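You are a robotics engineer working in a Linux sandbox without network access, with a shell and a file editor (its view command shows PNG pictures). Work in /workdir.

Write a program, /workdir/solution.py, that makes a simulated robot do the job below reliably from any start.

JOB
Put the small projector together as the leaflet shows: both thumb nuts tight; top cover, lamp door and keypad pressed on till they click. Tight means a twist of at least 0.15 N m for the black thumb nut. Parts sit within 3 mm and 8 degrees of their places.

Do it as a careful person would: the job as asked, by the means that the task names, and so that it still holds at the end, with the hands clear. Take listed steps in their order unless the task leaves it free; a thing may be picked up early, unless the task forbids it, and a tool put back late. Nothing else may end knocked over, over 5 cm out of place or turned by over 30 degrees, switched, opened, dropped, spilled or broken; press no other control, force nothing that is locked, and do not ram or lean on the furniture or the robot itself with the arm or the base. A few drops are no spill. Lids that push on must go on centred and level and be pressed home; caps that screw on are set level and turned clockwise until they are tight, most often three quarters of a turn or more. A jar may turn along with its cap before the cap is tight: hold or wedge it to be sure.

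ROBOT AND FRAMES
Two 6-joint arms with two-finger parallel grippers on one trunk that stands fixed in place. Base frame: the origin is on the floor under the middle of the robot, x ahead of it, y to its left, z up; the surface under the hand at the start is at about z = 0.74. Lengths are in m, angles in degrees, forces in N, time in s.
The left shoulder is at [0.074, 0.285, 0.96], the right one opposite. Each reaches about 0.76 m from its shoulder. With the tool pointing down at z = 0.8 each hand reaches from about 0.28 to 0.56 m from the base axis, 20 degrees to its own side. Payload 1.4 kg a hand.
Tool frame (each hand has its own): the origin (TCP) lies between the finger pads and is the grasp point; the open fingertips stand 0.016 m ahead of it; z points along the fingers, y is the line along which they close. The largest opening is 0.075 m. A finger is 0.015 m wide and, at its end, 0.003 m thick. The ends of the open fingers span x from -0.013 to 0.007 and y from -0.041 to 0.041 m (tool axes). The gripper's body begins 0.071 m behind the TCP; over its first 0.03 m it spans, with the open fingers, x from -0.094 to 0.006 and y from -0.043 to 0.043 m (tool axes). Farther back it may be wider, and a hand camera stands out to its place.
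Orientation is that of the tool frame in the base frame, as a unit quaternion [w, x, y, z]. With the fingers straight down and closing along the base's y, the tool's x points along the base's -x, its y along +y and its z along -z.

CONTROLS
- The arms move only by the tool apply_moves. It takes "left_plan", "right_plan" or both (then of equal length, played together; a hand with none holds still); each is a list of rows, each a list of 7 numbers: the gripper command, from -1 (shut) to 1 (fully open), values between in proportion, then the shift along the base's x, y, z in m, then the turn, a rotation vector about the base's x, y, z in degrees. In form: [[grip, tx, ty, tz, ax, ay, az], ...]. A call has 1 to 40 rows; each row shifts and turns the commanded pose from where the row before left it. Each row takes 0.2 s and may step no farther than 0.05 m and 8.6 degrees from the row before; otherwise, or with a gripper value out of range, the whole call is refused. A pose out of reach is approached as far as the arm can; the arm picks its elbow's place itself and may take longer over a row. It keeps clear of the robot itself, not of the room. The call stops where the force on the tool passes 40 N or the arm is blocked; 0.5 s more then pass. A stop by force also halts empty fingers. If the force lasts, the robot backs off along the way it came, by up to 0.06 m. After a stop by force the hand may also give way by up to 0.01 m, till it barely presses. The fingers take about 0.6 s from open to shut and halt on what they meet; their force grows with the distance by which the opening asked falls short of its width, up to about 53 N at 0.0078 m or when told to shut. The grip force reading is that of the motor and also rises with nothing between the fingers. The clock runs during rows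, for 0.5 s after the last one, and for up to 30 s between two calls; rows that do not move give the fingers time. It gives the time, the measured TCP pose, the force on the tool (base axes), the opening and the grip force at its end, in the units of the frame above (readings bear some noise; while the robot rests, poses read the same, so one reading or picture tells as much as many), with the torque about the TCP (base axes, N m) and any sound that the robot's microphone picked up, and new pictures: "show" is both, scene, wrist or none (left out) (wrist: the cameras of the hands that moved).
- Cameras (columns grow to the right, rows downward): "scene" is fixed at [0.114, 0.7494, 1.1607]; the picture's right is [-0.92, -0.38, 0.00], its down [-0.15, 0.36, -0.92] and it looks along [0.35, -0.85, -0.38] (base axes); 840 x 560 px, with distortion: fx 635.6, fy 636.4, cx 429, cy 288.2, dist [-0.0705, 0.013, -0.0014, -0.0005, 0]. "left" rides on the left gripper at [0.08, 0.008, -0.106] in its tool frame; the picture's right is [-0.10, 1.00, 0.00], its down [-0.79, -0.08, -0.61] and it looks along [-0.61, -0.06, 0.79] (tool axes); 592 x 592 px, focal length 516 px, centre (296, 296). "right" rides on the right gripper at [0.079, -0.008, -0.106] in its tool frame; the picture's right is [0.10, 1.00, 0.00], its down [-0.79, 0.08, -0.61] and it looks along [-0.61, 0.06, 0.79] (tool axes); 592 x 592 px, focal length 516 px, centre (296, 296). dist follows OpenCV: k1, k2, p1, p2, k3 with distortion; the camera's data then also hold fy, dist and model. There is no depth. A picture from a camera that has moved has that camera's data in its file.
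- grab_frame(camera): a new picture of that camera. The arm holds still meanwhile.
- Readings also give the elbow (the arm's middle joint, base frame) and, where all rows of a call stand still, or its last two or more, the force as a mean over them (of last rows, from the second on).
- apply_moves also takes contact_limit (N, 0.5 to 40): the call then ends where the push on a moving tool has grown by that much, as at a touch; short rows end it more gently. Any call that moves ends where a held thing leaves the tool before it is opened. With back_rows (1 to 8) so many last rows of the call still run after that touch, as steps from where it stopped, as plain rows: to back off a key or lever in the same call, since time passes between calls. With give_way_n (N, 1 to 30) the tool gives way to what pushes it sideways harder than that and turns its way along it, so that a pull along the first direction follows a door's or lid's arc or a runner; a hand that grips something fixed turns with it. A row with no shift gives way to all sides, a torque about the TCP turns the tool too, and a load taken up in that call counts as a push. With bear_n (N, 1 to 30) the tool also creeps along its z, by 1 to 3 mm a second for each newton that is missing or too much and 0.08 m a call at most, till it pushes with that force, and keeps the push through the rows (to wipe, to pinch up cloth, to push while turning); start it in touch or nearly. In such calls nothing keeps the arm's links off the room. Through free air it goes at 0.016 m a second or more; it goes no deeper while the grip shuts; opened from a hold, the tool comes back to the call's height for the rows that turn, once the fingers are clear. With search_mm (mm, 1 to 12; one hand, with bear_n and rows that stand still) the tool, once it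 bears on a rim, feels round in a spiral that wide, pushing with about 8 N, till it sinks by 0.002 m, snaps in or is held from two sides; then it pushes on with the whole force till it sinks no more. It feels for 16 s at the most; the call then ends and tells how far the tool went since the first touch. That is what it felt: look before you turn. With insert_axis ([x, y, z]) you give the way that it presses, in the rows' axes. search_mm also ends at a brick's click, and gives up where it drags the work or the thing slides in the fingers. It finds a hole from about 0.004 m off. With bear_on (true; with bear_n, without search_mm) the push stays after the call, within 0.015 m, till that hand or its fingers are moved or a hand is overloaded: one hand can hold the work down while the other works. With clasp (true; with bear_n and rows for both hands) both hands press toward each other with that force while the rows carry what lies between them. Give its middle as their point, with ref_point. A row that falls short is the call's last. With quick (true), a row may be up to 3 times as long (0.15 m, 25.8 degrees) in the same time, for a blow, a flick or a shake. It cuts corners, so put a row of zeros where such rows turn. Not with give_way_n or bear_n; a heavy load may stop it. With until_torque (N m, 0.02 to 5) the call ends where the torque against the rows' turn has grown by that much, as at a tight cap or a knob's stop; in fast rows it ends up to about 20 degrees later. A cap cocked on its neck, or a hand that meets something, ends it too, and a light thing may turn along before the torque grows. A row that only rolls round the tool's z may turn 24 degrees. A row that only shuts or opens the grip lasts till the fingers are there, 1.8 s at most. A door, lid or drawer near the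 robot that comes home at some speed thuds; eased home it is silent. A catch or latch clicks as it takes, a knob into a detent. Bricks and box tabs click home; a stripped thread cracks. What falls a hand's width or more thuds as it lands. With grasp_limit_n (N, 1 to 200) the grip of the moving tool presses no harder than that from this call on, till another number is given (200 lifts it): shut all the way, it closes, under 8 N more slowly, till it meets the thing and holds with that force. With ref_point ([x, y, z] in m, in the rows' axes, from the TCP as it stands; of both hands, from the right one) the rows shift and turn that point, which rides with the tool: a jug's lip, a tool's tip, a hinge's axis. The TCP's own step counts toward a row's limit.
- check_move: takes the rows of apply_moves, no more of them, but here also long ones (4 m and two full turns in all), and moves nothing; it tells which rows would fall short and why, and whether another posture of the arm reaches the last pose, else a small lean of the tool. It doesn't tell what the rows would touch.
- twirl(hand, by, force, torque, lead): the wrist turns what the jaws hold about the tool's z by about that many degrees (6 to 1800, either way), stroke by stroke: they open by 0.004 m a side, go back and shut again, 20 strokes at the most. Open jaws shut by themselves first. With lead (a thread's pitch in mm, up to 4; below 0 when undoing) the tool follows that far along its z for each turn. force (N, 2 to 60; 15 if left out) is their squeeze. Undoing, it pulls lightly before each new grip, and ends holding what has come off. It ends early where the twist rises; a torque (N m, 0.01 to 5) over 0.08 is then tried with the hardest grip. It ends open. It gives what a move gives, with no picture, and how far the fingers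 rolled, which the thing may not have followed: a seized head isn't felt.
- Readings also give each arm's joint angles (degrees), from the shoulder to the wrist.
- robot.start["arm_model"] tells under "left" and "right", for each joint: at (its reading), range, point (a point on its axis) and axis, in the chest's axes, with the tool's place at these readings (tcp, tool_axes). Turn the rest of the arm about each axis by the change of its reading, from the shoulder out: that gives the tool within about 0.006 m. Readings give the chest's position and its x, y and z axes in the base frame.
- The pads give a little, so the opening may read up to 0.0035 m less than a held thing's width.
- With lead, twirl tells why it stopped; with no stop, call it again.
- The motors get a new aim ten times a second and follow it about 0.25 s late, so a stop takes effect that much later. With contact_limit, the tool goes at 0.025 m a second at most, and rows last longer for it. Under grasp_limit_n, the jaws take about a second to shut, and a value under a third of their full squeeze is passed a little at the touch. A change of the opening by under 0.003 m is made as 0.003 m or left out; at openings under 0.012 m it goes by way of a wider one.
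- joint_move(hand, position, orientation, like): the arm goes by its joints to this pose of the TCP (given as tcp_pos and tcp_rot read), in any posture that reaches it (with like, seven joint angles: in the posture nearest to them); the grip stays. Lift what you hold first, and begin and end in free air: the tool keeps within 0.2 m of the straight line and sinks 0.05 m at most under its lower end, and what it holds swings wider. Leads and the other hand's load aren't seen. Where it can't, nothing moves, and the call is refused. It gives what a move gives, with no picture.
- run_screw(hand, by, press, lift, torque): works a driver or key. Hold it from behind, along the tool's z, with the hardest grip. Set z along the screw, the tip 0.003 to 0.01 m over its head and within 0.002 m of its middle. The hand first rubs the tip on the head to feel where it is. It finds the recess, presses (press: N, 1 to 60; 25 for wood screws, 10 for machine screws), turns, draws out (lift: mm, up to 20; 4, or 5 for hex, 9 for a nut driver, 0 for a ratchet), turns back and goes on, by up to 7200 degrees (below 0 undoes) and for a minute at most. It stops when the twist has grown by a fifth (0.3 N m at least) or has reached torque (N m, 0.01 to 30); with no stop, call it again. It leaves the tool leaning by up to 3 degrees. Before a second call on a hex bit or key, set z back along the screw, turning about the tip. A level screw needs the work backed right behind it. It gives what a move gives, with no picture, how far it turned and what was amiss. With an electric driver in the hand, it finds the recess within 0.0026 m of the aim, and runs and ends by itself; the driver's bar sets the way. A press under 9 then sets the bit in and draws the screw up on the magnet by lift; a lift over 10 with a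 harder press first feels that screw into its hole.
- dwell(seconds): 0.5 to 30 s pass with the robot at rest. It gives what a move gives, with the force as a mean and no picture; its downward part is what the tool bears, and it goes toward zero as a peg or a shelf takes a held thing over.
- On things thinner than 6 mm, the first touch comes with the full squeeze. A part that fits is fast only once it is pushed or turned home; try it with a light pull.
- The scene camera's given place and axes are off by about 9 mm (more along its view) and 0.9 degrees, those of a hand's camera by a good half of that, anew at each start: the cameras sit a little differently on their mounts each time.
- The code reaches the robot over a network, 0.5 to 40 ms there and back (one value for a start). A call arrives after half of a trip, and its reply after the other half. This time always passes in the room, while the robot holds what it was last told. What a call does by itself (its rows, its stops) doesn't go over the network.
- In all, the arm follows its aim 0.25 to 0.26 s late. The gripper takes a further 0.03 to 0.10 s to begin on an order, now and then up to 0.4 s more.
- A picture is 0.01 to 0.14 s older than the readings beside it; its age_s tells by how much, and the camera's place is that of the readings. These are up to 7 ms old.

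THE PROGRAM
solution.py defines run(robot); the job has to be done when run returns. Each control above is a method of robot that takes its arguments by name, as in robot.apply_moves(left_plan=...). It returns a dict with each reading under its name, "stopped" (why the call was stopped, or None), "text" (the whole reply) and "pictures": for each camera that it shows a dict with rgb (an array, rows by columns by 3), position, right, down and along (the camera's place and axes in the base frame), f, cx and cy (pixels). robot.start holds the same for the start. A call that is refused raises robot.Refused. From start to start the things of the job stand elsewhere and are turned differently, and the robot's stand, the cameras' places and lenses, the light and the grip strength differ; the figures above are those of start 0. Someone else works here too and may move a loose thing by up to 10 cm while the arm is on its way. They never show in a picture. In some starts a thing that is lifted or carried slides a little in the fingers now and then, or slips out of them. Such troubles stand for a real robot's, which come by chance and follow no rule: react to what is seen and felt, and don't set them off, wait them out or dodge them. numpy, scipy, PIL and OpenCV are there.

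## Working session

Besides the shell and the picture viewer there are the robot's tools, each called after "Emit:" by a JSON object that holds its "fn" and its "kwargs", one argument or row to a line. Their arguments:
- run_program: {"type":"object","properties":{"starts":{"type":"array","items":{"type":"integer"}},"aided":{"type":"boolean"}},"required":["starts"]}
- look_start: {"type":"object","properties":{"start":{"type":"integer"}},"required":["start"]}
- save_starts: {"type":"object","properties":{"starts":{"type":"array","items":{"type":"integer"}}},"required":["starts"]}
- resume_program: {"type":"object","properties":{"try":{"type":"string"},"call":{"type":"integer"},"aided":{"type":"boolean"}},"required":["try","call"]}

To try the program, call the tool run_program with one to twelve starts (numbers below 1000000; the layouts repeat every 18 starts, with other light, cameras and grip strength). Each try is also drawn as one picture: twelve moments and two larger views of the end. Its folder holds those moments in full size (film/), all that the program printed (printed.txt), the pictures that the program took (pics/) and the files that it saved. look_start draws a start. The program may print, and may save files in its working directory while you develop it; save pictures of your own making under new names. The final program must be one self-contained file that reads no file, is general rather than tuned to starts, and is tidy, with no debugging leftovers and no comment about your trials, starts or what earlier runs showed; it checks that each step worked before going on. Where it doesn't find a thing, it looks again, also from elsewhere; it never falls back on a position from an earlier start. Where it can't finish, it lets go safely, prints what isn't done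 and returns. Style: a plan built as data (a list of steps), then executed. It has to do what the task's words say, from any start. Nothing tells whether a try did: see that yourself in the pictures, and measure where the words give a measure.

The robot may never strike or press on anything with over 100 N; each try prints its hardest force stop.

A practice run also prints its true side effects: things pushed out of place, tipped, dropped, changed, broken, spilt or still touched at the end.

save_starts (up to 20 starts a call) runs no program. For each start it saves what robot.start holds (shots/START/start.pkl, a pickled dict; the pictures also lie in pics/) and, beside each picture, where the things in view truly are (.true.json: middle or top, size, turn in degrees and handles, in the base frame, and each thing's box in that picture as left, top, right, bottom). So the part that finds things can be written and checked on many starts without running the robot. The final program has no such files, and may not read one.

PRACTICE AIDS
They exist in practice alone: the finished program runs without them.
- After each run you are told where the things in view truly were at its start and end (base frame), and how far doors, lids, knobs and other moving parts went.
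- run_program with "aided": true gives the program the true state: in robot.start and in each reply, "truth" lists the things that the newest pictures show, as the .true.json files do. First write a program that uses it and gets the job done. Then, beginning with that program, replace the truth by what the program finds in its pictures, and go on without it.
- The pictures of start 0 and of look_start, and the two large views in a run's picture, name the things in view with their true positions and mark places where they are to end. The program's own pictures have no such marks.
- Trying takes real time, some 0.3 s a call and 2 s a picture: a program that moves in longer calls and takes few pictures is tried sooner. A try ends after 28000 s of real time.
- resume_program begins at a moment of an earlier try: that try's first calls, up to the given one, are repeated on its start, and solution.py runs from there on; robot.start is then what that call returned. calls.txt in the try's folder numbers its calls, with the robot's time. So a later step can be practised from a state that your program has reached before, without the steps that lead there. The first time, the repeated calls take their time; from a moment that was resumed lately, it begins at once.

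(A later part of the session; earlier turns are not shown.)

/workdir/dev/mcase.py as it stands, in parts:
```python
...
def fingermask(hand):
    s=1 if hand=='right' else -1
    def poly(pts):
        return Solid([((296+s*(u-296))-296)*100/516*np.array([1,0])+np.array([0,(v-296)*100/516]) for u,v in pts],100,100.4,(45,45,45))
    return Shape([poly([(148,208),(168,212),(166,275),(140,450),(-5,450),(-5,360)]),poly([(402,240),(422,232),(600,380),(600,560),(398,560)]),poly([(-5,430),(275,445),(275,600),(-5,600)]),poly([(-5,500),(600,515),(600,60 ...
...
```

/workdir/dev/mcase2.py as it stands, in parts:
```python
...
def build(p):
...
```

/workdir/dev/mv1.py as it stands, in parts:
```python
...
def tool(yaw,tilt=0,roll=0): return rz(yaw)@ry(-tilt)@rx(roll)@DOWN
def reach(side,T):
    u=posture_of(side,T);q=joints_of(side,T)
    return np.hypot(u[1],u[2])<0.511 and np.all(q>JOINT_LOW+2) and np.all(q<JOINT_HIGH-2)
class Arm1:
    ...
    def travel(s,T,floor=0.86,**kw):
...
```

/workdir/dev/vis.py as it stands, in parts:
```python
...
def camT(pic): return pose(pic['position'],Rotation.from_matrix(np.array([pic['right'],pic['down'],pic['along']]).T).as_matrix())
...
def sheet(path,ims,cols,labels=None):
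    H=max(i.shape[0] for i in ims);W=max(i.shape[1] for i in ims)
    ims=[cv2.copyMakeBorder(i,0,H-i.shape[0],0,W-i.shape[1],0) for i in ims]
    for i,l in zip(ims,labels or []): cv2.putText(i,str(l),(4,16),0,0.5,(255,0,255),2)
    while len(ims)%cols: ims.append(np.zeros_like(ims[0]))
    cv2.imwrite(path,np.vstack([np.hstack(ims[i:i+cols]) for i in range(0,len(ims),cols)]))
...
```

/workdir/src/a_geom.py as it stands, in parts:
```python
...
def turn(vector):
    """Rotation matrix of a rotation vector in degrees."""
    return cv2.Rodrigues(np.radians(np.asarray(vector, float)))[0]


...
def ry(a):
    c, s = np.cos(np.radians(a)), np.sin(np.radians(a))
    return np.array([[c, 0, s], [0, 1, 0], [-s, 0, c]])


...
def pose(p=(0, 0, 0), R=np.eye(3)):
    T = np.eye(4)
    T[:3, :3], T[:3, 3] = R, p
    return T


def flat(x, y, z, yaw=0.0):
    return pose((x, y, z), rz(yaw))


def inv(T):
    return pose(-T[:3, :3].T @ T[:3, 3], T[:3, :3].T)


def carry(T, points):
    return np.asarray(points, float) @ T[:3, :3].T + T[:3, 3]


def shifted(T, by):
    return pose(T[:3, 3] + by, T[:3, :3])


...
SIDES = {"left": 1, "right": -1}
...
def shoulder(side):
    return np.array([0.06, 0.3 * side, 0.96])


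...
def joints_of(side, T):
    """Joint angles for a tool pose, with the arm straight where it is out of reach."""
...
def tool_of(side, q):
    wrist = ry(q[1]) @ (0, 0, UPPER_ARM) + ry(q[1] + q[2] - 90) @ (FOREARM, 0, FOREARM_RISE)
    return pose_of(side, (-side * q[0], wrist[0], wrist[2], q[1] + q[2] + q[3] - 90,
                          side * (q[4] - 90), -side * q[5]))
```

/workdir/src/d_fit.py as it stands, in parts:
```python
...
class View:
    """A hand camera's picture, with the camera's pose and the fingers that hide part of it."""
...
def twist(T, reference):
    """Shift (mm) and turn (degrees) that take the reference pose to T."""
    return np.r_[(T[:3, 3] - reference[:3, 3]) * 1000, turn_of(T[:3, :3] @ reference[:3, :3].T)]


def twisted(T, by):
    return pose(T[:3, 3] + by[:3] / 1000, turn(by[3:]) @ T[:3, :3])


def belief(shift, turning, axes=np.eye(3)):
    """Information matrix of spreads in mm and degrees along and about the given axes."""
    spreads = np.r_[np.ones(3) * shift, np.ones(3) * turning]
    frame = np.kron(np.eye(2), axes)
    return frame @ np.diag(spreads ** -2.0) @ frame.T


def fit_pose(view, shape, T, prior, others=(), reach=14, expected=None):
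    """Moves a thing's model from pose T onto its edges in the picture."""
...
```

View /workdir/v/a.jpg

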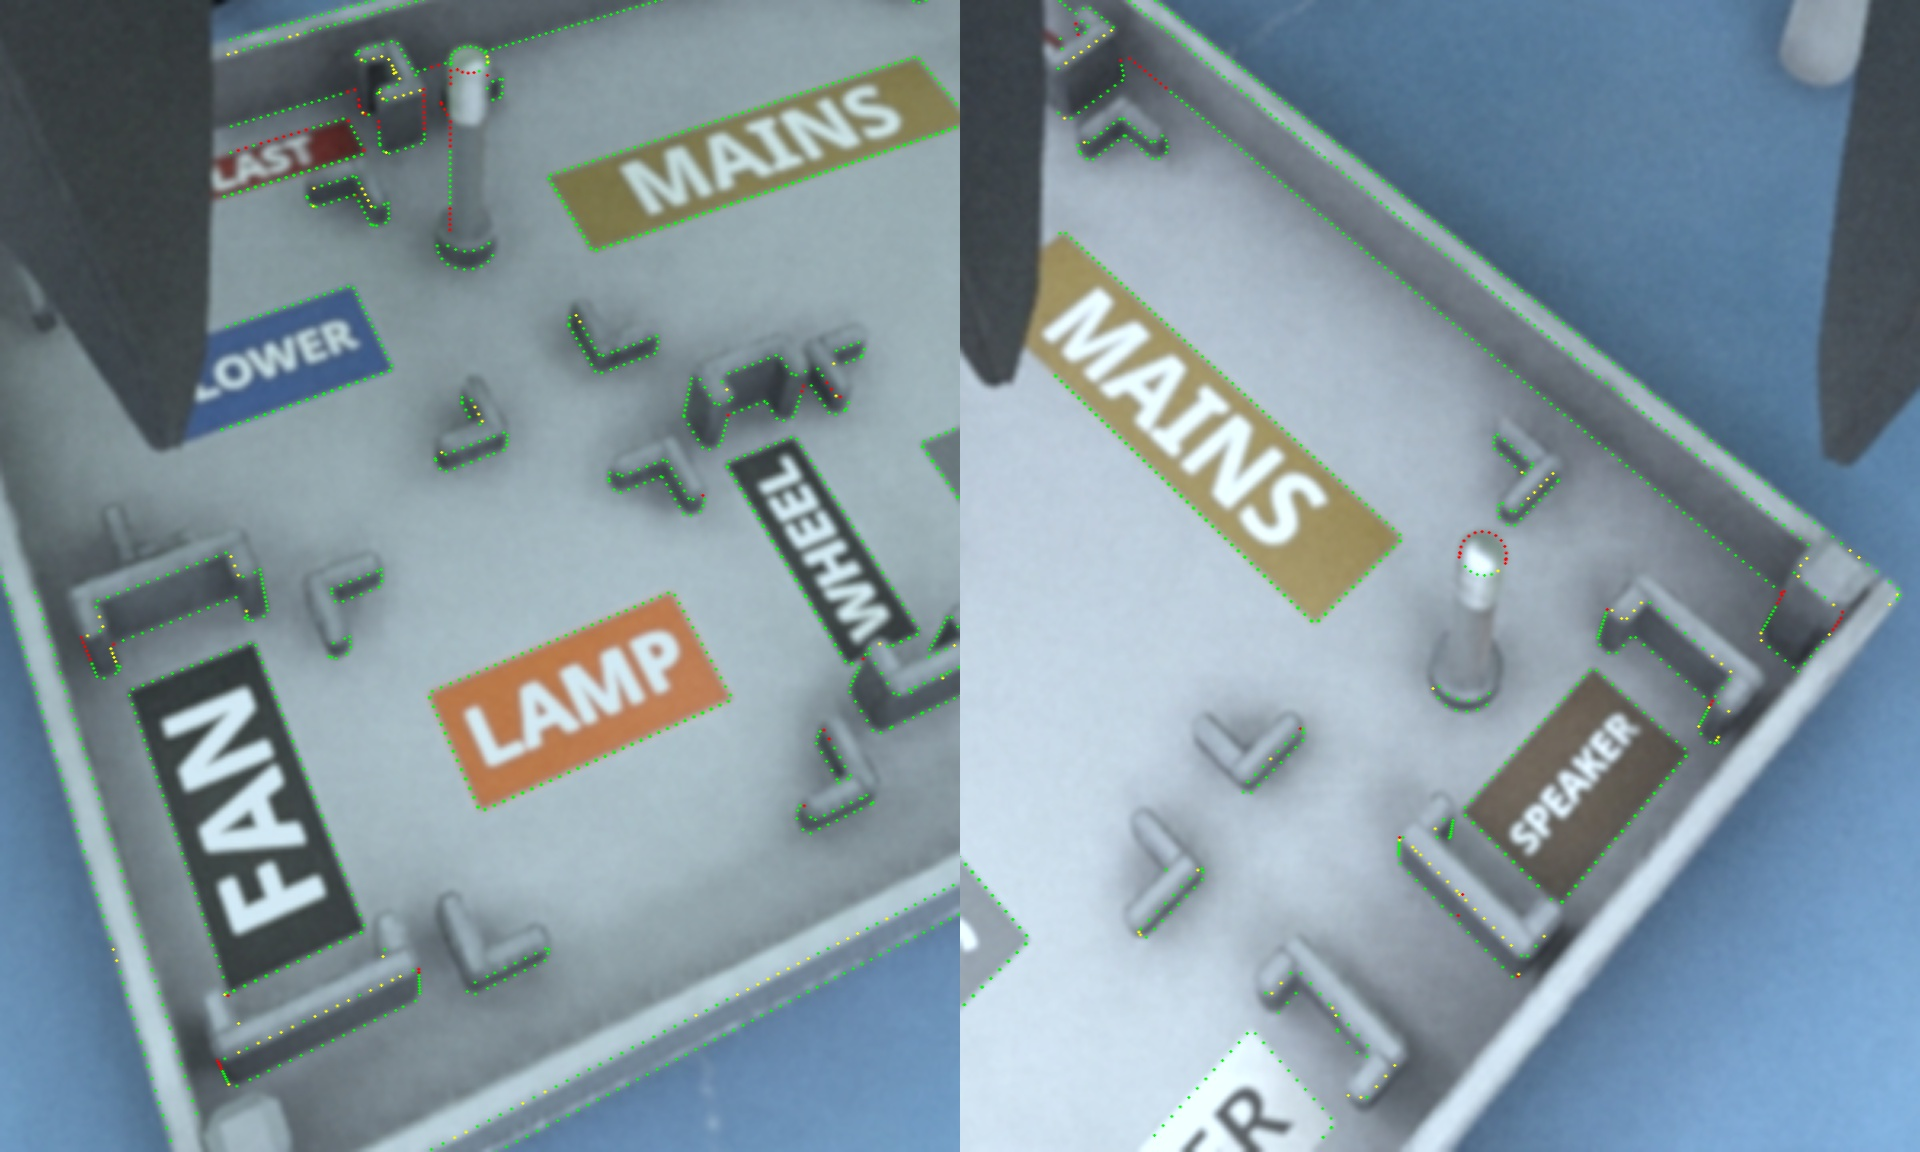

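```bash
cd /workdir; cat > dev/e5.py <<'EOF'
def run(robot):
    A={h:Arm1(robot,h) for h in SIDES}
    T=robot.start['truth']; log=[]; rng=np.random.default_rng(1)
    case=[t for t in T if 'case' in t['name']][0]; c=np.array(case['centre']); first=c[0]<0.45
    def grab(h,name):
        a=A[h];o=a.o;g=robot.grab_frame(camera=h)
        log.append(dict(name=name,hand=h,pic=g['pictures'][h],p=o[h+'_tcp_pos'],rot=o[h+'_tcp_rot'],q=o[h+'_joint angles'],truth=g['truth'],cmd=a.cmd,opening=o[h+'_opening'],F=o[h+'_contact_force']))
    for h in ('right','left'):
        other='left' if h=='right' else 'right'
        A[other].travel(pose([0.3,0.5*SIDES[other],0.96],tool(20*SIDES[other])))
        a=A[h];n=0
        rad=np.degrees(np.arctan2(c[1]-0.3*SIDES[h],c[0]-0.06))
        for k in range(5000):
            R=tool(rad+rng.uniform(-110,110),rng.uniform(-20,40),rng.uniform(-12,12)); z=rng.uniform(0.83,0.95)
            cam=R@[0.08,0,-0.106]; ray=R@ry(-rng.uniform(22,30))@[0,0,1.]
            aim=c+[*rng.uniform(-.03,.03,2),-0.02]
            p=aim-ray*(z+cam[2]-aim[2])/-ray[2]-cam; P=pose(p,R)
            if not reach(a.side,P) or (p+cam)[0]<0.23 or ray[2]>-0.5: continue
            a.travel(P,hold=1); grab(h,'case'); n+=1
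            if n%6==0:
                q=joints_of(a.side,P)
                for s in(1,-1):
                    a.run([tool_of(a.side,q+s*np.array([2,-2,2,2,2,2])),tool_of(a.side,q+s*np.array([2,-2,2,2,2,2])),P],hold=1); grab(h,'case')
            if n>=18: break
    if first:
        a=A['left']; a.travel(pose([0.5,0.25,0.83],tool(0,0)))
        for g in (1,0.5,0,-0.5,-1):
            a.g=g; a.run([a.cmd],hold=4); grab('left','fingers')
        a.g=1
        a.travel(pose([0.42,0.13,0.93],tool(0,0)),hold=3)
        b=A['right']
        for P in (pose([0.40,-0.06,0.98],tool(80,35)),pose([0.33,-0.02,0.98],tool(60,35)),pose([0.48,-0.04,0.98],tool(110,35))):
            if reach(-1,P): b.travel(P); grab('right','other'); log[-1]['left']=(b.o['left_tcp_pos'],b.o['left_tcp_rot'])
        a.travel(pose([0.3,0.5,0.96],tool(20)))
    pickle.dump(log,open('shots.pkl','wb'))
EOF
cat src/a_geom.py dev/mv1.py dev/e5.py > solution.py
```

```text
(no output)
```

Emit:
{"fn": "run_program", "kwargs": {
  "starts": [6,8],
  "aided": true
}}

```text
start 6: the program ran to its end; ended at 175 s after 115 calls; force stops 0; side effects: none; picture: runs/007_start6/film.png
truly, at the start (base frame, m): projector bottom case middle [0.411, 0.021, 0.764], turned -90.0 degrees; optical unit middle [0.613, -0.217, 0.761], turned -47.0 degrees; colour wheel cassette middle [0.361, -0.297, 0.771], turned -6.0 degrees; lamp cartridge middle [0.552, -0.07, 0.764], turned -3.0 degrees; exhaust fan middle [0.327, -0.431, 0.747], turned 153.0 degrees; lamp blower middle [0.444, -0.48, 0.748], turned -40.0 degrees; ballast card middle [0.471, -0.321, 0.758], turned 39.0 degrees; mains board middle [0.581, -0.364, 0.752], turned -46.0 degrees; small loudspeaker middle [0.508, -0.125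, 0.755], turned 22.0 degrees; pleated filter middle [0.37, -0.214, 0.769], turned -6.0 degrees; video board middle [0.584, 0.053, 0.748], turned 41.0 degrees; board spacer middle [0.39, -0.163, 0.752], turned 84.0 degrees; board spacer middle [0.525, -0.182, 0.752], turned -168.0 degrees; black thumb nut middle [0.305, -0.149, 0.749], turned 44.0 degrees; black thumb nut middle [0.332, 0.383, 0.749], turned 39.0 degrees; projector top cover middle [0.558, 0.25, 0.761], turned -90.0 degrees
truly, at the end (base frame, m): projector bottom case middle [0.411, 0.021, 0.764], turned -90.0 degrees; optical unit middle [0.613, -0.217, 0.761], turned -47.0 degrees; colour wheel cassette middle [0.361, -0.297, 0.771], turned -6.0 degrees; lamp cartridge middle [0.552, -0.07, 0.764], turned -3.0 degrees; exhaust fan middle [0.327, -0.431, 0.747], turned 153.0 degrees; lamp blower middle [0.444, -0.48, 0.748], turned -40.0 degrees; ballast card middle [0.471, -0.321, 0.758], turned 39.0 degrees; mains board middle [0.581, -0.364, 0.752], turned -46.0 degrees; small loudspeaker middle [0.508, -0.125, 0.755], turned 22.0 degrees; pleated filter middle [0.37, -0.214, 0.769], turned -6.0 degrees; video board middle [0.584, 0.053, 0.748], turned 41.0 degrees; board spacer middle [0.39, -0.163, 0.752], turned 84.0 degrees; board spacer middle [0.525, -0.182, 0.752], turned -168.0 degrees; black thumb nut middle [0.305, -0.149, 0.749], turned 44.0 degrees; black thumb nut middle [0.332, 0.383, 0.749], turned 39.0 degrees; projector top cover middle [0.558, 0.25, 0.761], turned -90.0 degrees

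start 8: the program ran to its end; ended at 141 s after 98 calls; force stops 0; side effects: none; picture: runs/007_start8/film.png
truly, at the start (base frame, m): projector bottom case middle [0.545, -0.023, 0.764], turned -90.0 degrees; optical unit middle [0.549, -0.211, 0.761], turned -160.0 degrees; colour wheel cassette middle [0.423, -0.27, 0.771], turned -2.0 degrees; lamp cartridge middle [0.546, -0.327, 0.764], turned 177.0 degrees; exhaust fan middle [0.423, -0.228, 0.773], turned 32.0 degrees; lamp blower middle [0.659, -0.194, 0.748], turned 79.0 degrees; ballast card middle [0.703, -0.417, 0.758], turned 170.0 degrees; mains board middle [0.491, -0.483, 0.752], turned -108.0 degrees; small loudspeaker middle [0.425, -0.067, 0.755], turned 136.0 degrees; pleated filter middle [0.426, -0.186, 0.769], turned -2.0 degrees; video board middle [0.446, 0.198, 0.748], turned -104.0 degrees; board spacer middle [0.444, 0.066, 0.752], turned 23.0 degrees; board spacer middle [0.41, -0.023, 0.752], turned 108.0 degrees; black thumb nut middle [0.398, 0.058, 0.749], turned 105.0 degrees; black thumb nut middle [0.38, 0.234, 0.749], turned 172.0 degrees; projector top cover middle [0.598, 0.249, 0.761], turned -88.0 degrees
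truly, at the end (base frame, m): projector bottom case middle [0.545, -0.023, 0.764], turned -90.0 degrees; optical unit middle [0.549, -0.211, 0.761], turned -160.0 degrees; colour wheel cassette middle [0.423, -0.27, 0.771], turned -2.0 degrees; lamp cartridge middle [0.546, -0.327, 0.764], turned 177.0 degrees; exhaust fan middle [0.423, -0.228, 0.773], turned 32.0 degrees; lamp blower middle [0.659, -0.194, 0.748], turned 79.0 degrees; mains board middle [0.491, -0.483, 0.752], turned -108.0 degrees; small loudspeaker middle [0.425, -0.067, 0.755], turned 136.0 degrees; pleated filter middle [0.426, -0.186, 0.769], turned -2.0 degrees; video board middle [0.446, 0.198, 0.748], turned -104.0 degrees; board spacer middle [0.444, 0.066, 0.752], turned 23.0 degrees; board spacer middle [0.41, -0.023, 0.752], turned 108.0 degrees; black thumb nut middle [0.398, 0.058, 0.749], turned 105.0 degrees; black thumb nut middle [0.38, 0.234, 0.749], turned 172.0 degrees; projector top cover middle [0.598, 0.249, 0.761], turned -88.0 degrees; lamp door middle [0.463, 0.391, 0.749], turned -99.0 degrees
```

Emit:
{"fn": "save_starts", "kwargs": {
  "starts": [18,19,24,26,32,42,100,1001]
}}

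```text
shots/18: start.pkl, pics/000_scene.true.json, pics/000_right.true.json, pics/000_left.true.json
shots/19: start.pkl, pics/000_scene.true.json, pics/000_right.true.json, pics/000_left.true.json
shots/24: start.pkl, pics/000_scene.true.json, pics/000_right.true.json, pics/000_left.true.json
shots/26: start.pkl, pics/000_scene.true.json, pics/000_right.true.json, pics/000_left.true.json
shots/32: start.pkl, pics/000_scene.true.json, pics/000_right.true.json, pics/000_left.true.json
shots/42: start.pkl, pics/000_scene.true.json, pics/000_right.true.json, pics/000_left.true.json
shots/100: start.pkl, pics/000_scene.true.json, pics/000_right.true.json, pics/000_left.true.json
shots/1001: start.pkl, pics/000_scene.true.json, pics/000_right.true.json, pics/000_left.true.json
```

```bash
cd /workdir; cp runs/007_start6/shots.pkl shots6.pkl; cp runs/007_start8/shots.pkl shots8.pkl; python3 -c "
import json,numpy as np
ref={t['name']:t for t in json.load(open('shots/0/pics/000_scene.true.json'))['things']}
def load(s):
    th={}
    for c in ['scene','left','right']:
        for t in json.load(open(f'shots/{s}/pics/000_{c}.true.json'))['things']: th[(t['name'],tuple(t['centre']))]=t
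    return th
for s in list(range(18))+[18,19,24,26,32,42,100,1001]:
    th=load(s)
    for k,t in th.items():
        if t['name'] in ref and (abs(t['centre'][2]-ref[t['name']]['centre'][2])>0.0015 or t['tilt']): print(s,t)
    if s>17: print(s,'same as',s%18,set(th)==set(load(s%18)))
"
cat > dev/err1.py <<'EOF'
exec(open('dev/mcase2.py').read().split("obs=[]")[0])
P,_=pickle.load(open('case_fit2.pkl','rb')); shape=build(P)
out={}
for s in (6,8):
    L=pickle.load(open(f'shots{s}.pkl','rb'));D=[]
    for i,l in enumerate(L):
        if l['name']!='case': continue
        t=[t for t in l['truth'] if 'case' in t['name']][0]; Tc=flat(*t['centre'][:2],0.74,t['yaw'])
        C=camT(l['pic']); v=View(l['pic'],C,[(fingermask(l['hand']),C)])
        fs=[fit_pose(v,shape,flat(*t['centre'][:2],0.74,t['yaw']+dy),belief(20,5),reach=70) for dy in (-3,3)]
        f=max(fs,key=lambda f:f.share); f=fit_pose(v,shape,f.T,belief(20,5)); f=fit_pose(v,shape,f.T,belief(20,5))
        Ct=Tc@inv(f.T)@C
        Tt=pose(l['p'],Rotation.from_quat(np.roll(l['rot'],-1)).as_matrix())
        D.append(dict(hand=l['hand'],C=C,Ct=Ct,T=Tt,q=np.delete(l['q'],2),cmd=l['cmd'],share=f.share,info=f.information,Tc=Tc,fit=f.T,F=l['F']))
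        if s==6: print(l['hand'][0],round(f.share,2),np.delete(l['q'],2).round(0),twist(Ct@inv(C)@Tt,Tt))
    out[s]=D
pickle.dump(out,open('err.pkl','wb'))
EOF
python3 dev/err1.py
```

```text
6 {'name': 'exhaust fan', 'centre': [0.327, -0.431, 0.747], 'size': [0.05, 0.015, 0.05], 'yaw': 153.0, 'tilt': 90, 'foot_top_z': [0.74, 0.755]}
8 {'name': 'exhaust fan', 'centre': [0.423, -0.228, 0.773], 'size': [0.05, 0.015, 0.05], 'yaw': 32.0, 'tilt': 0, 'foot_top_z': [0.748, 0.798], 'box': [529, 203, 585, 288]}
9 {'name': 'ballast card', 'centre': [0.408, -0.38, 0.762], 'size': [0.056, 0.012, 0.036], 'yaw': 165.0, 'tilt': 9, 'foot_top_z': [0.74, 0.784], 'box': [301, 116, 345, 219]}
16 {'name': 'ballast card', 'centre': [0.507, -0.351, 0.766], 'size': [0.056, 0.012, 0.036], 'yaw': -77.0, 'tilt': 0, 'foot_top_z': [0.748, 0.784]}
18 same as 0 True
19 same as 1 False
24 {'name': 'exhaust fan', 'centre': [0.327, -0.431, 0.747], 'size': [0.05, 0.015, 0.05], 'yaw': 153.0, 'tilt': 90, 'foot_top_z': [0.74, 0.755]}
24 same as 6 True
26 {'name': 'exhaust fan', 'centre': [0.423, -0.228, 0.773], 'size': [0.05, 0.015, 0.05], 'yaw': 32.0, 'tilt': 0, 'foot_top_z': [0.748, 0.798], 'box': [527, 210, 583, 295]}
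26 same as 8 True
32 same as 14 True
42 {'name': 'exhaust fan', 'centre': [0.327, -0.431, 0.747], 'size': [0.05, 0.015, 0.05], 'yaw': 153.0, 'tilt': 90, 'foot_top_z': [0.74, 0.755]}
42 same as 6 True
100 same as 10 True
1001 same as 11 True
r 0.91 [ 51.  59.  40.  83. 101.  52.] [  7.74 -15.88  -5.07  -4.13   0.71  -0.79]
r 0.83 [ 27.  49.  64.  73.  69. -88.] [ 5.49 -5.46 -5.46 -3.79  2.29 -0.49]
r 0.86 [ 27.  25. 104.  32.  66. -59.] [ 5.49 -9.33 -9.64 -3.6   2.96 -1.34]
r 0.91 [ 36.  15. 102.  48.  82.   3.] [  6.56 -13.86  -8.39  -3.9    2.14  -1.36]
r 0.9 [ 36.  20.  88.  59.  83. -63.] [ 6.83 -9.42 -6.14 -3.97  1.98 -1.4 ]
r 0.86 [ 27.   4. 127.  29.  70. -36.] [ 5.19 -9.52 -9.59 -3.46  2.81 -1.24]
r 0.86 [ 27.   3. 128.  28.  71. -35.] [ 5.16 -9.64 -9.05 -3.46  2.8  -1.23]
r 0.85 [ 27.   4. 126.  29.  70. -36.] [  6.28 -11.01  -9.54  -3.29   2.89  -1.51]
r 0.9 [ 51.  52.  57.  69. 102.  37.] [  9.48 -16.58  -4.8   -4.2    0.81  -1.04]
r 0.87 [ 15.   9. 115.  40.  63. -48.] [ 3.55 -6.78 -8.68 -2.79  3.6  -1.14]
r 0.9 [ 53.  50.  62.  73. 113.  91.] [  6.59 -15.79  -4.77  -3.94   0.5   -0.83]
r 0.91 [ 32.  33.  70.  74.  78. -19.] [ 6.06 -9.92 -5.19 -4.13  2.13 -0.82]
r 0.89 [ 56.  35.  88.  49. 109. -86.] [10.06 -8.95 -5.61 -4.15  0.43 -1.16]
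r 0.95 [33. 40. 75. 55. 82.  9.] [  4.37 -12.44  -6.76  -4.03   2.29  -0.95]
r 0.96 [33. 41. 74. 56. 82. 10.] [  3.96 -12.32  -7.09  -3.99   2.37  -0.99]
r 0.94 [33. 41. 74. 55. 82.  9.] [  5.38 -14.36  -7.05  -3.96   2.41  -1.2 ]
r 0.89 [ 33.  20.  90.  60.  84. -90.] [ 5.36 -6.82 -6.68 -3.71  2.21 -1.25]
r 0.87 [  8. -14. 133.  41.  59. -60.] [ 3.37 -4.64 -9.94 -2.12  3.83 -1.17]
r 0.93 [ 37.  31.  87.  49.  86. -16.] [  6.98 -13.06  -6.38  -4.     2.01  -1.31]
r 0.89 [ 54.  54.  49.  82. 106. -62.] [11.96 -8.23 -2.87 -4.13  0.18 -0.89]
r 0.87 [  36.   51.   62.   74.   73. -106.] [ 6.02 -6.72 -5.61 -4.17  1.47 -0.56]
r 0.87 [ 57.  36.  95.  44. 109. -93.] [10.61 -9.12 -5.11 -4.1   0.26 -1.01]
r 0.86 [ 57.  36.  96.  44. 110. -93.] [ 9.29 -7.26 -5.02 -4.11  0.19 -0.75]
r 0.86 [ 57.  37.  96.  43. 109. -93.] [10.48 -9.03 -5.58 -4.2   0.36 -1.01]
l 0.9 [ 40.  32.  76.  70.  94. -91.] [-6.    7.16 -9.36  1.56  3.1   0.44]
l 0.89 [ 32.  28.  90.  58.  82. -63.] [-4.76  1.31 -6.53  0.98  3.28  0.02]
l 0.86 [ 15.  20. 110.  38.  57. -68.] [-4.42 -1.47 -4.86  0.    3.55 -0.25]
l 0.95 [29. 18. 95. 54. 82. 17.] [ 5.41  4.39 -6.99  0.41  2.56  0.29]
l 0.9 [ 54.  38.  75.  66. 111. 108.] [ 9.04 15.94 -8.66  2.01  1.26  0.24]
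l 0.92 [32. 41. 70. 74. 83. 32.] [ 7.04  3.59 -6.48  0.68  1.97  0.34]
l 0.92 [32. 41. 70. 74. 83. 32.] [ 7.04  3.58 -6.5   0.69  2.05  0.41]
l 0.92 [32. 42. 70. 73. 83. 32.] [ 8.38  5.39 -7.34  0.61  2.12  0.59]
l 0.91 [40. 44. 71. 62. 92. -4.] [ 3.15  3.65 -7.35  0.94  2.61  0.42]
l 0.89 [ 30.  24.  99.  50.  80. -47.] [-2.89  0.67 -6.19  0.78  3.17  0.08]
l 0.93 [42. 32. 78. 64. 93. 43.] [ 7.47  7.78 -7.98  1.21  2.13  0.33]
l 0.89 [ 29.  33.  87.  54.  77. -33.] [-0.86  0.2  -5.24  0.66  3.11  0.1 ]
l 0.91 [ 48.  43.  73.  59. 106.  42.] [ 8.34  8.61 -8.26  1.3   2.    0.19]
l 0.93 [32. 35. 71. 69. 81. 73.] [ 6.17  9.09 -9.52  1.2   2.11  0.23]
l 0.93 [32. 34. 71. 69. 82. 73.] [ 6.19  8.94 -9.03  1.17  2.05  0.26]
l 0.92 [32. 34. 72. 68. 81. 73.] [ 7.37 10.66 -9.24  1.13  2.1   0.51]
l 0.91 [ 42.  35.  93.  35.  93. -26.] [ 0.59  4.86 -9.47  1.16  3.    0.07]
l 0.42 [32. 40. 75. 63. 76. 83.] [  8.6  -10.47  -7.3    6.1    3.35   2.41]
l 0.82 [ 45.  32.  98.  43.  91. -99.] [ -5.8   10.18 -10.86   2.     2.94   0.3 ]
l 0.88 [  18.   31.   87.   63.   62. -100.] [-5.25  2.45 -4.32  0.41  3.26  0.11]
l 0.87 [ 13.  21.  95.  58.  67. -64.] [-3.19 -3.5  -4.6  -0.29  3.47 -0.06]
l 0.93 [ 34.  23.  87.  62.  85. -24.] [ 0.55  2.18 -6.82  0.75  2.91  0.28]
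l 0.94 [ 35.  22.  87.  62.  86. -24.] [-0.46  0.98 -6.67  0.83  2.84  0.08]
l 0.93 [ 34.  23.  86.  62.  86. -24.] [ 0.59  2.18 -7.25  0.76  2.93  0.32]
```

```bash
cd /workdir; cat > dev/err2.py <<'EOF'
for f in ('src/a_geom.py','src/b_solids.py','src/d_fit.py','dev/vis.py'): exec(open(f).read())
from scipy.optimize import least_squares
E=pickle.load(open('err.pkl','rb'))
def levers(side,q):
    "gravity torque proxies about joints"
    def pe(q):
        T=tool_of(side,q); w=ry(q[1])@(0,0,.264); w2=w+ry(q[1]+q[2]-90)@(.245,0,.06)
        return 1.0*carry(T,[-0.044,0,-0.12])[2]+0.8*w2[2]+1.2*w[2]
    return np.array([(pe(q+np.eye(6)[j]*0.1)-pe(q))/np.radians(0.1) for j in range(6)])
for s,D in E.items():
  for h,side in SIDES.items():
    d=[x for x in D if x['hand']==h and x['share']>0.75]
    for x in d:
        x['qq']=joints_of(side,x['T']); x['X']=inv(x['T'])@x['C']; x['tau']=levers(side,x['qq']); x['e']=x['qq']-joints_of(side,x['cmd'])
    for name,use in (('offs+mount',[1,0,0,0]),('+grav',[1,1,0,0]),('+grav+lash',[1,1,1,0]),('+all',[1,1,1,1])):
        def res(p,raw=False):
            r=[]
            for x in d:
                q=x['qq']+p[0:6]+use[1]*p[6:12]*x['tau']+use[2]*p[12:18]*np.tanh(x['e']/0.08)
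                T=tool_of(side,q)
                if use[3]: T=twisted(T,np.r_[0,0,0,p[27:30]]); T=shifted(T,(turn(p[27:30])-np.eye(3))@(T[:3,3]-shoulder(side)))
                X=twisted(x['X'],p[18:24])
                Tc=twisted(x['Tc'],np.array([p[24],p[25],p[30],0,0,p[26]]))
                seen=T@X@inv(x['C'])@x['fit']
                tw=twist(seen,Tc); r.append(tw if raw else tw/[.5,.5,.5,.15,.15,.15])
            if raw: return np.array(r)
            return np.r_[np.ravel(r),p[:6]/3,p[6:12]/10,p[12:18]/.5,p[18:21]/4,p[21:24]/.6,p[24:26]/.4,p[26]/.3,p[27:30]/.5,p[30]/3]
        o=least_squares(res,np.zeros(31),loss='soft_l1'); p=o.x
        print(s,h,name,'rms',np.sqrt((res(p,True)**2).mean(0)))
        if name=='+grav+lash': print('      off',p[:6],'grav',p[6:12],'lash',p[12:18],'\n      mount',p[18:24],'case',p[24:27],p[30].round(1))
EOF
python3 dev/err2.py; diff <(python3 -m json.tool shots/1/pics/000_scene.true.json | grep -A3 centre | tr -d ' \n' | tr '-' '\n' | head -0) /dev/null; python3 -c "
import json
for s in (1,19):
    print([(t['name'].split()[-1],t['centre'][:2]) for t in json.load(open(f'shots/{s}/pics/000_scene.true.json'))['things']][:6])"
```

```text
6 left offs+mount rms [1.2  0.9  0.5  0.08 0.14 0.12]
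6 left +grav rms [0.77 0.77 0.5  0.1  0.09 0.12]
6 left +grav+lash rms [0.59 0.52 0.44 0.08 0.08 0.07]
      off [-1.16  1.89 -2.43  2.64 -0.41  0.14] grav [  0.     0.4   -2.28 -13.52   1.65   0.  ] lash [0.17 0.03 0.04 0.03 0.06 0.05] 
      mount [-5.89 -2.29  4.21  0.48 -0.38  0.07] case [-0.54  0.19  0.92] 0.7
6 left +all rms [0.5  0.46 0.35 0.07 0.08 0.06]
6 right offs+mount rms [0.87 0.87 0.57 0.14 0.17 0.14]
6 right +grav rms [0.73 0.77 0.47 0.16 0.1  0.15]
6 right +grav+lash rms [0.68 0.7  0.48 0.15 0.09 0.12]
      off [-0.21  0.42  0.61  3.61  1.95  0.47] grav [  0.    -0.25   2.74 -11.33   0.79   0.  ] lash [ 0.08  0.    0.04  0.01 -0.01  0.02] 
      mount [-1.11 -3.62  1.12  0.1   0.12  0.15] case [-10.5   -2.62   0.07] 3.9
6 right +all rms [0.6  0.51 0.26 0.1  0.07 0.1 ]
8 left offs+mount rms [0.75 1.   0.71 0.09 0.1  0.12]
8 left +grav rms [0.71 1.02 0.72 0.11 0.13 0.12]
8 left +grav+lash rms [0.64 0.75 0.58 0.12 0.13 0.08]
      off [-1.16  1.38 -1.41  2.9  -1.32 -0.49] grav [-0.    0.15 -1.06 -3.14 -7.68 -0.  ] lash [ 0.09  0.   -0.05 -0.03  0.01 -0.04] 
      mount [ 6.18 -3.3  -4.53  0.33  0.18  0.17] case [-4.44  0.24  0.64] 1.8
8 left +all rms [0.56 0.63 0.36 0.1  0.11 0.07]
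8 right offs+mount rms [0.69 0.82 0.77 0.18 0.13 0.12]
8 right +grav rms [0.65 0.82 0.82 0.14 0.13 0.11]
8 right +grav+lash rms [0.45 0.51 0.72 0.12 0.12 0.09]
      off [-1.27 -1.89  0.87 -0.48 -3.11  2.12] grav [ 0.   -1.43  0.2  -5.61  1.59  0.  ] lash [ 0.08  0.07  0.03  0.03 -0.04 -0.01] 
      mount [-7.95  6.32  5.16  0.13 -0.07 -0.09] case [ 0.38  0.25 -0.53] 8.6
8 right +all rms [0.44 0.38 0.28 0.07 0.07 0.05]
[('case', [0.685, 0.088]), ('unit', [0.619, -0.088]), ('cassette', [0.474, -0.106]), ('cartridge', [0.64, -0.369]), ('fan', [0.727, -0.098]), ('blower', [0.543, -0.357])]
[('case', [0.685, 0.087]), ('unit', [0.619, -0.088]), ('cassette', [0.474, -0.106]), ('cartridge', [0.64, -0.37]), ('fan', [0.727, -0.098]), ('blower', [0.543, -0.357])]
```

```bash
cd /workdir
cat > t.py <<'EOF'
for f in ('src/a_geom.py','src/b_solids.py','src/d_fit.py','dev/vis.py'): exec(open(f).read())
L=pickle.load(open('shots6.pkl','rb'))
ims=[];lab=[]
for l in L:
    if l['name'] in('fingers','other') and (l['name']=='other' or not 0.05<l['opening']<0.06 and not 0.01<l['opening']<0.025):
        im=(255*(l['pic']['rgb']/255)**0.55).astype(np.uint8)[:,:,::-1]
        if l['name']=='fingers':
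            im=im[:,::-1].copy()
            for k in range(0,592,50): cv2.putText(im,str(k),(k,590),0,.35,(0,255,255));cv2.putText(im,str(k),(0,k),0,.35,(0,255,255))
        ims.append(im);lab.append(l['opening'])
sheet('v/a.jpg',ims,3,lab)
EOF
python3 t.py
```

```text
(no output)
```

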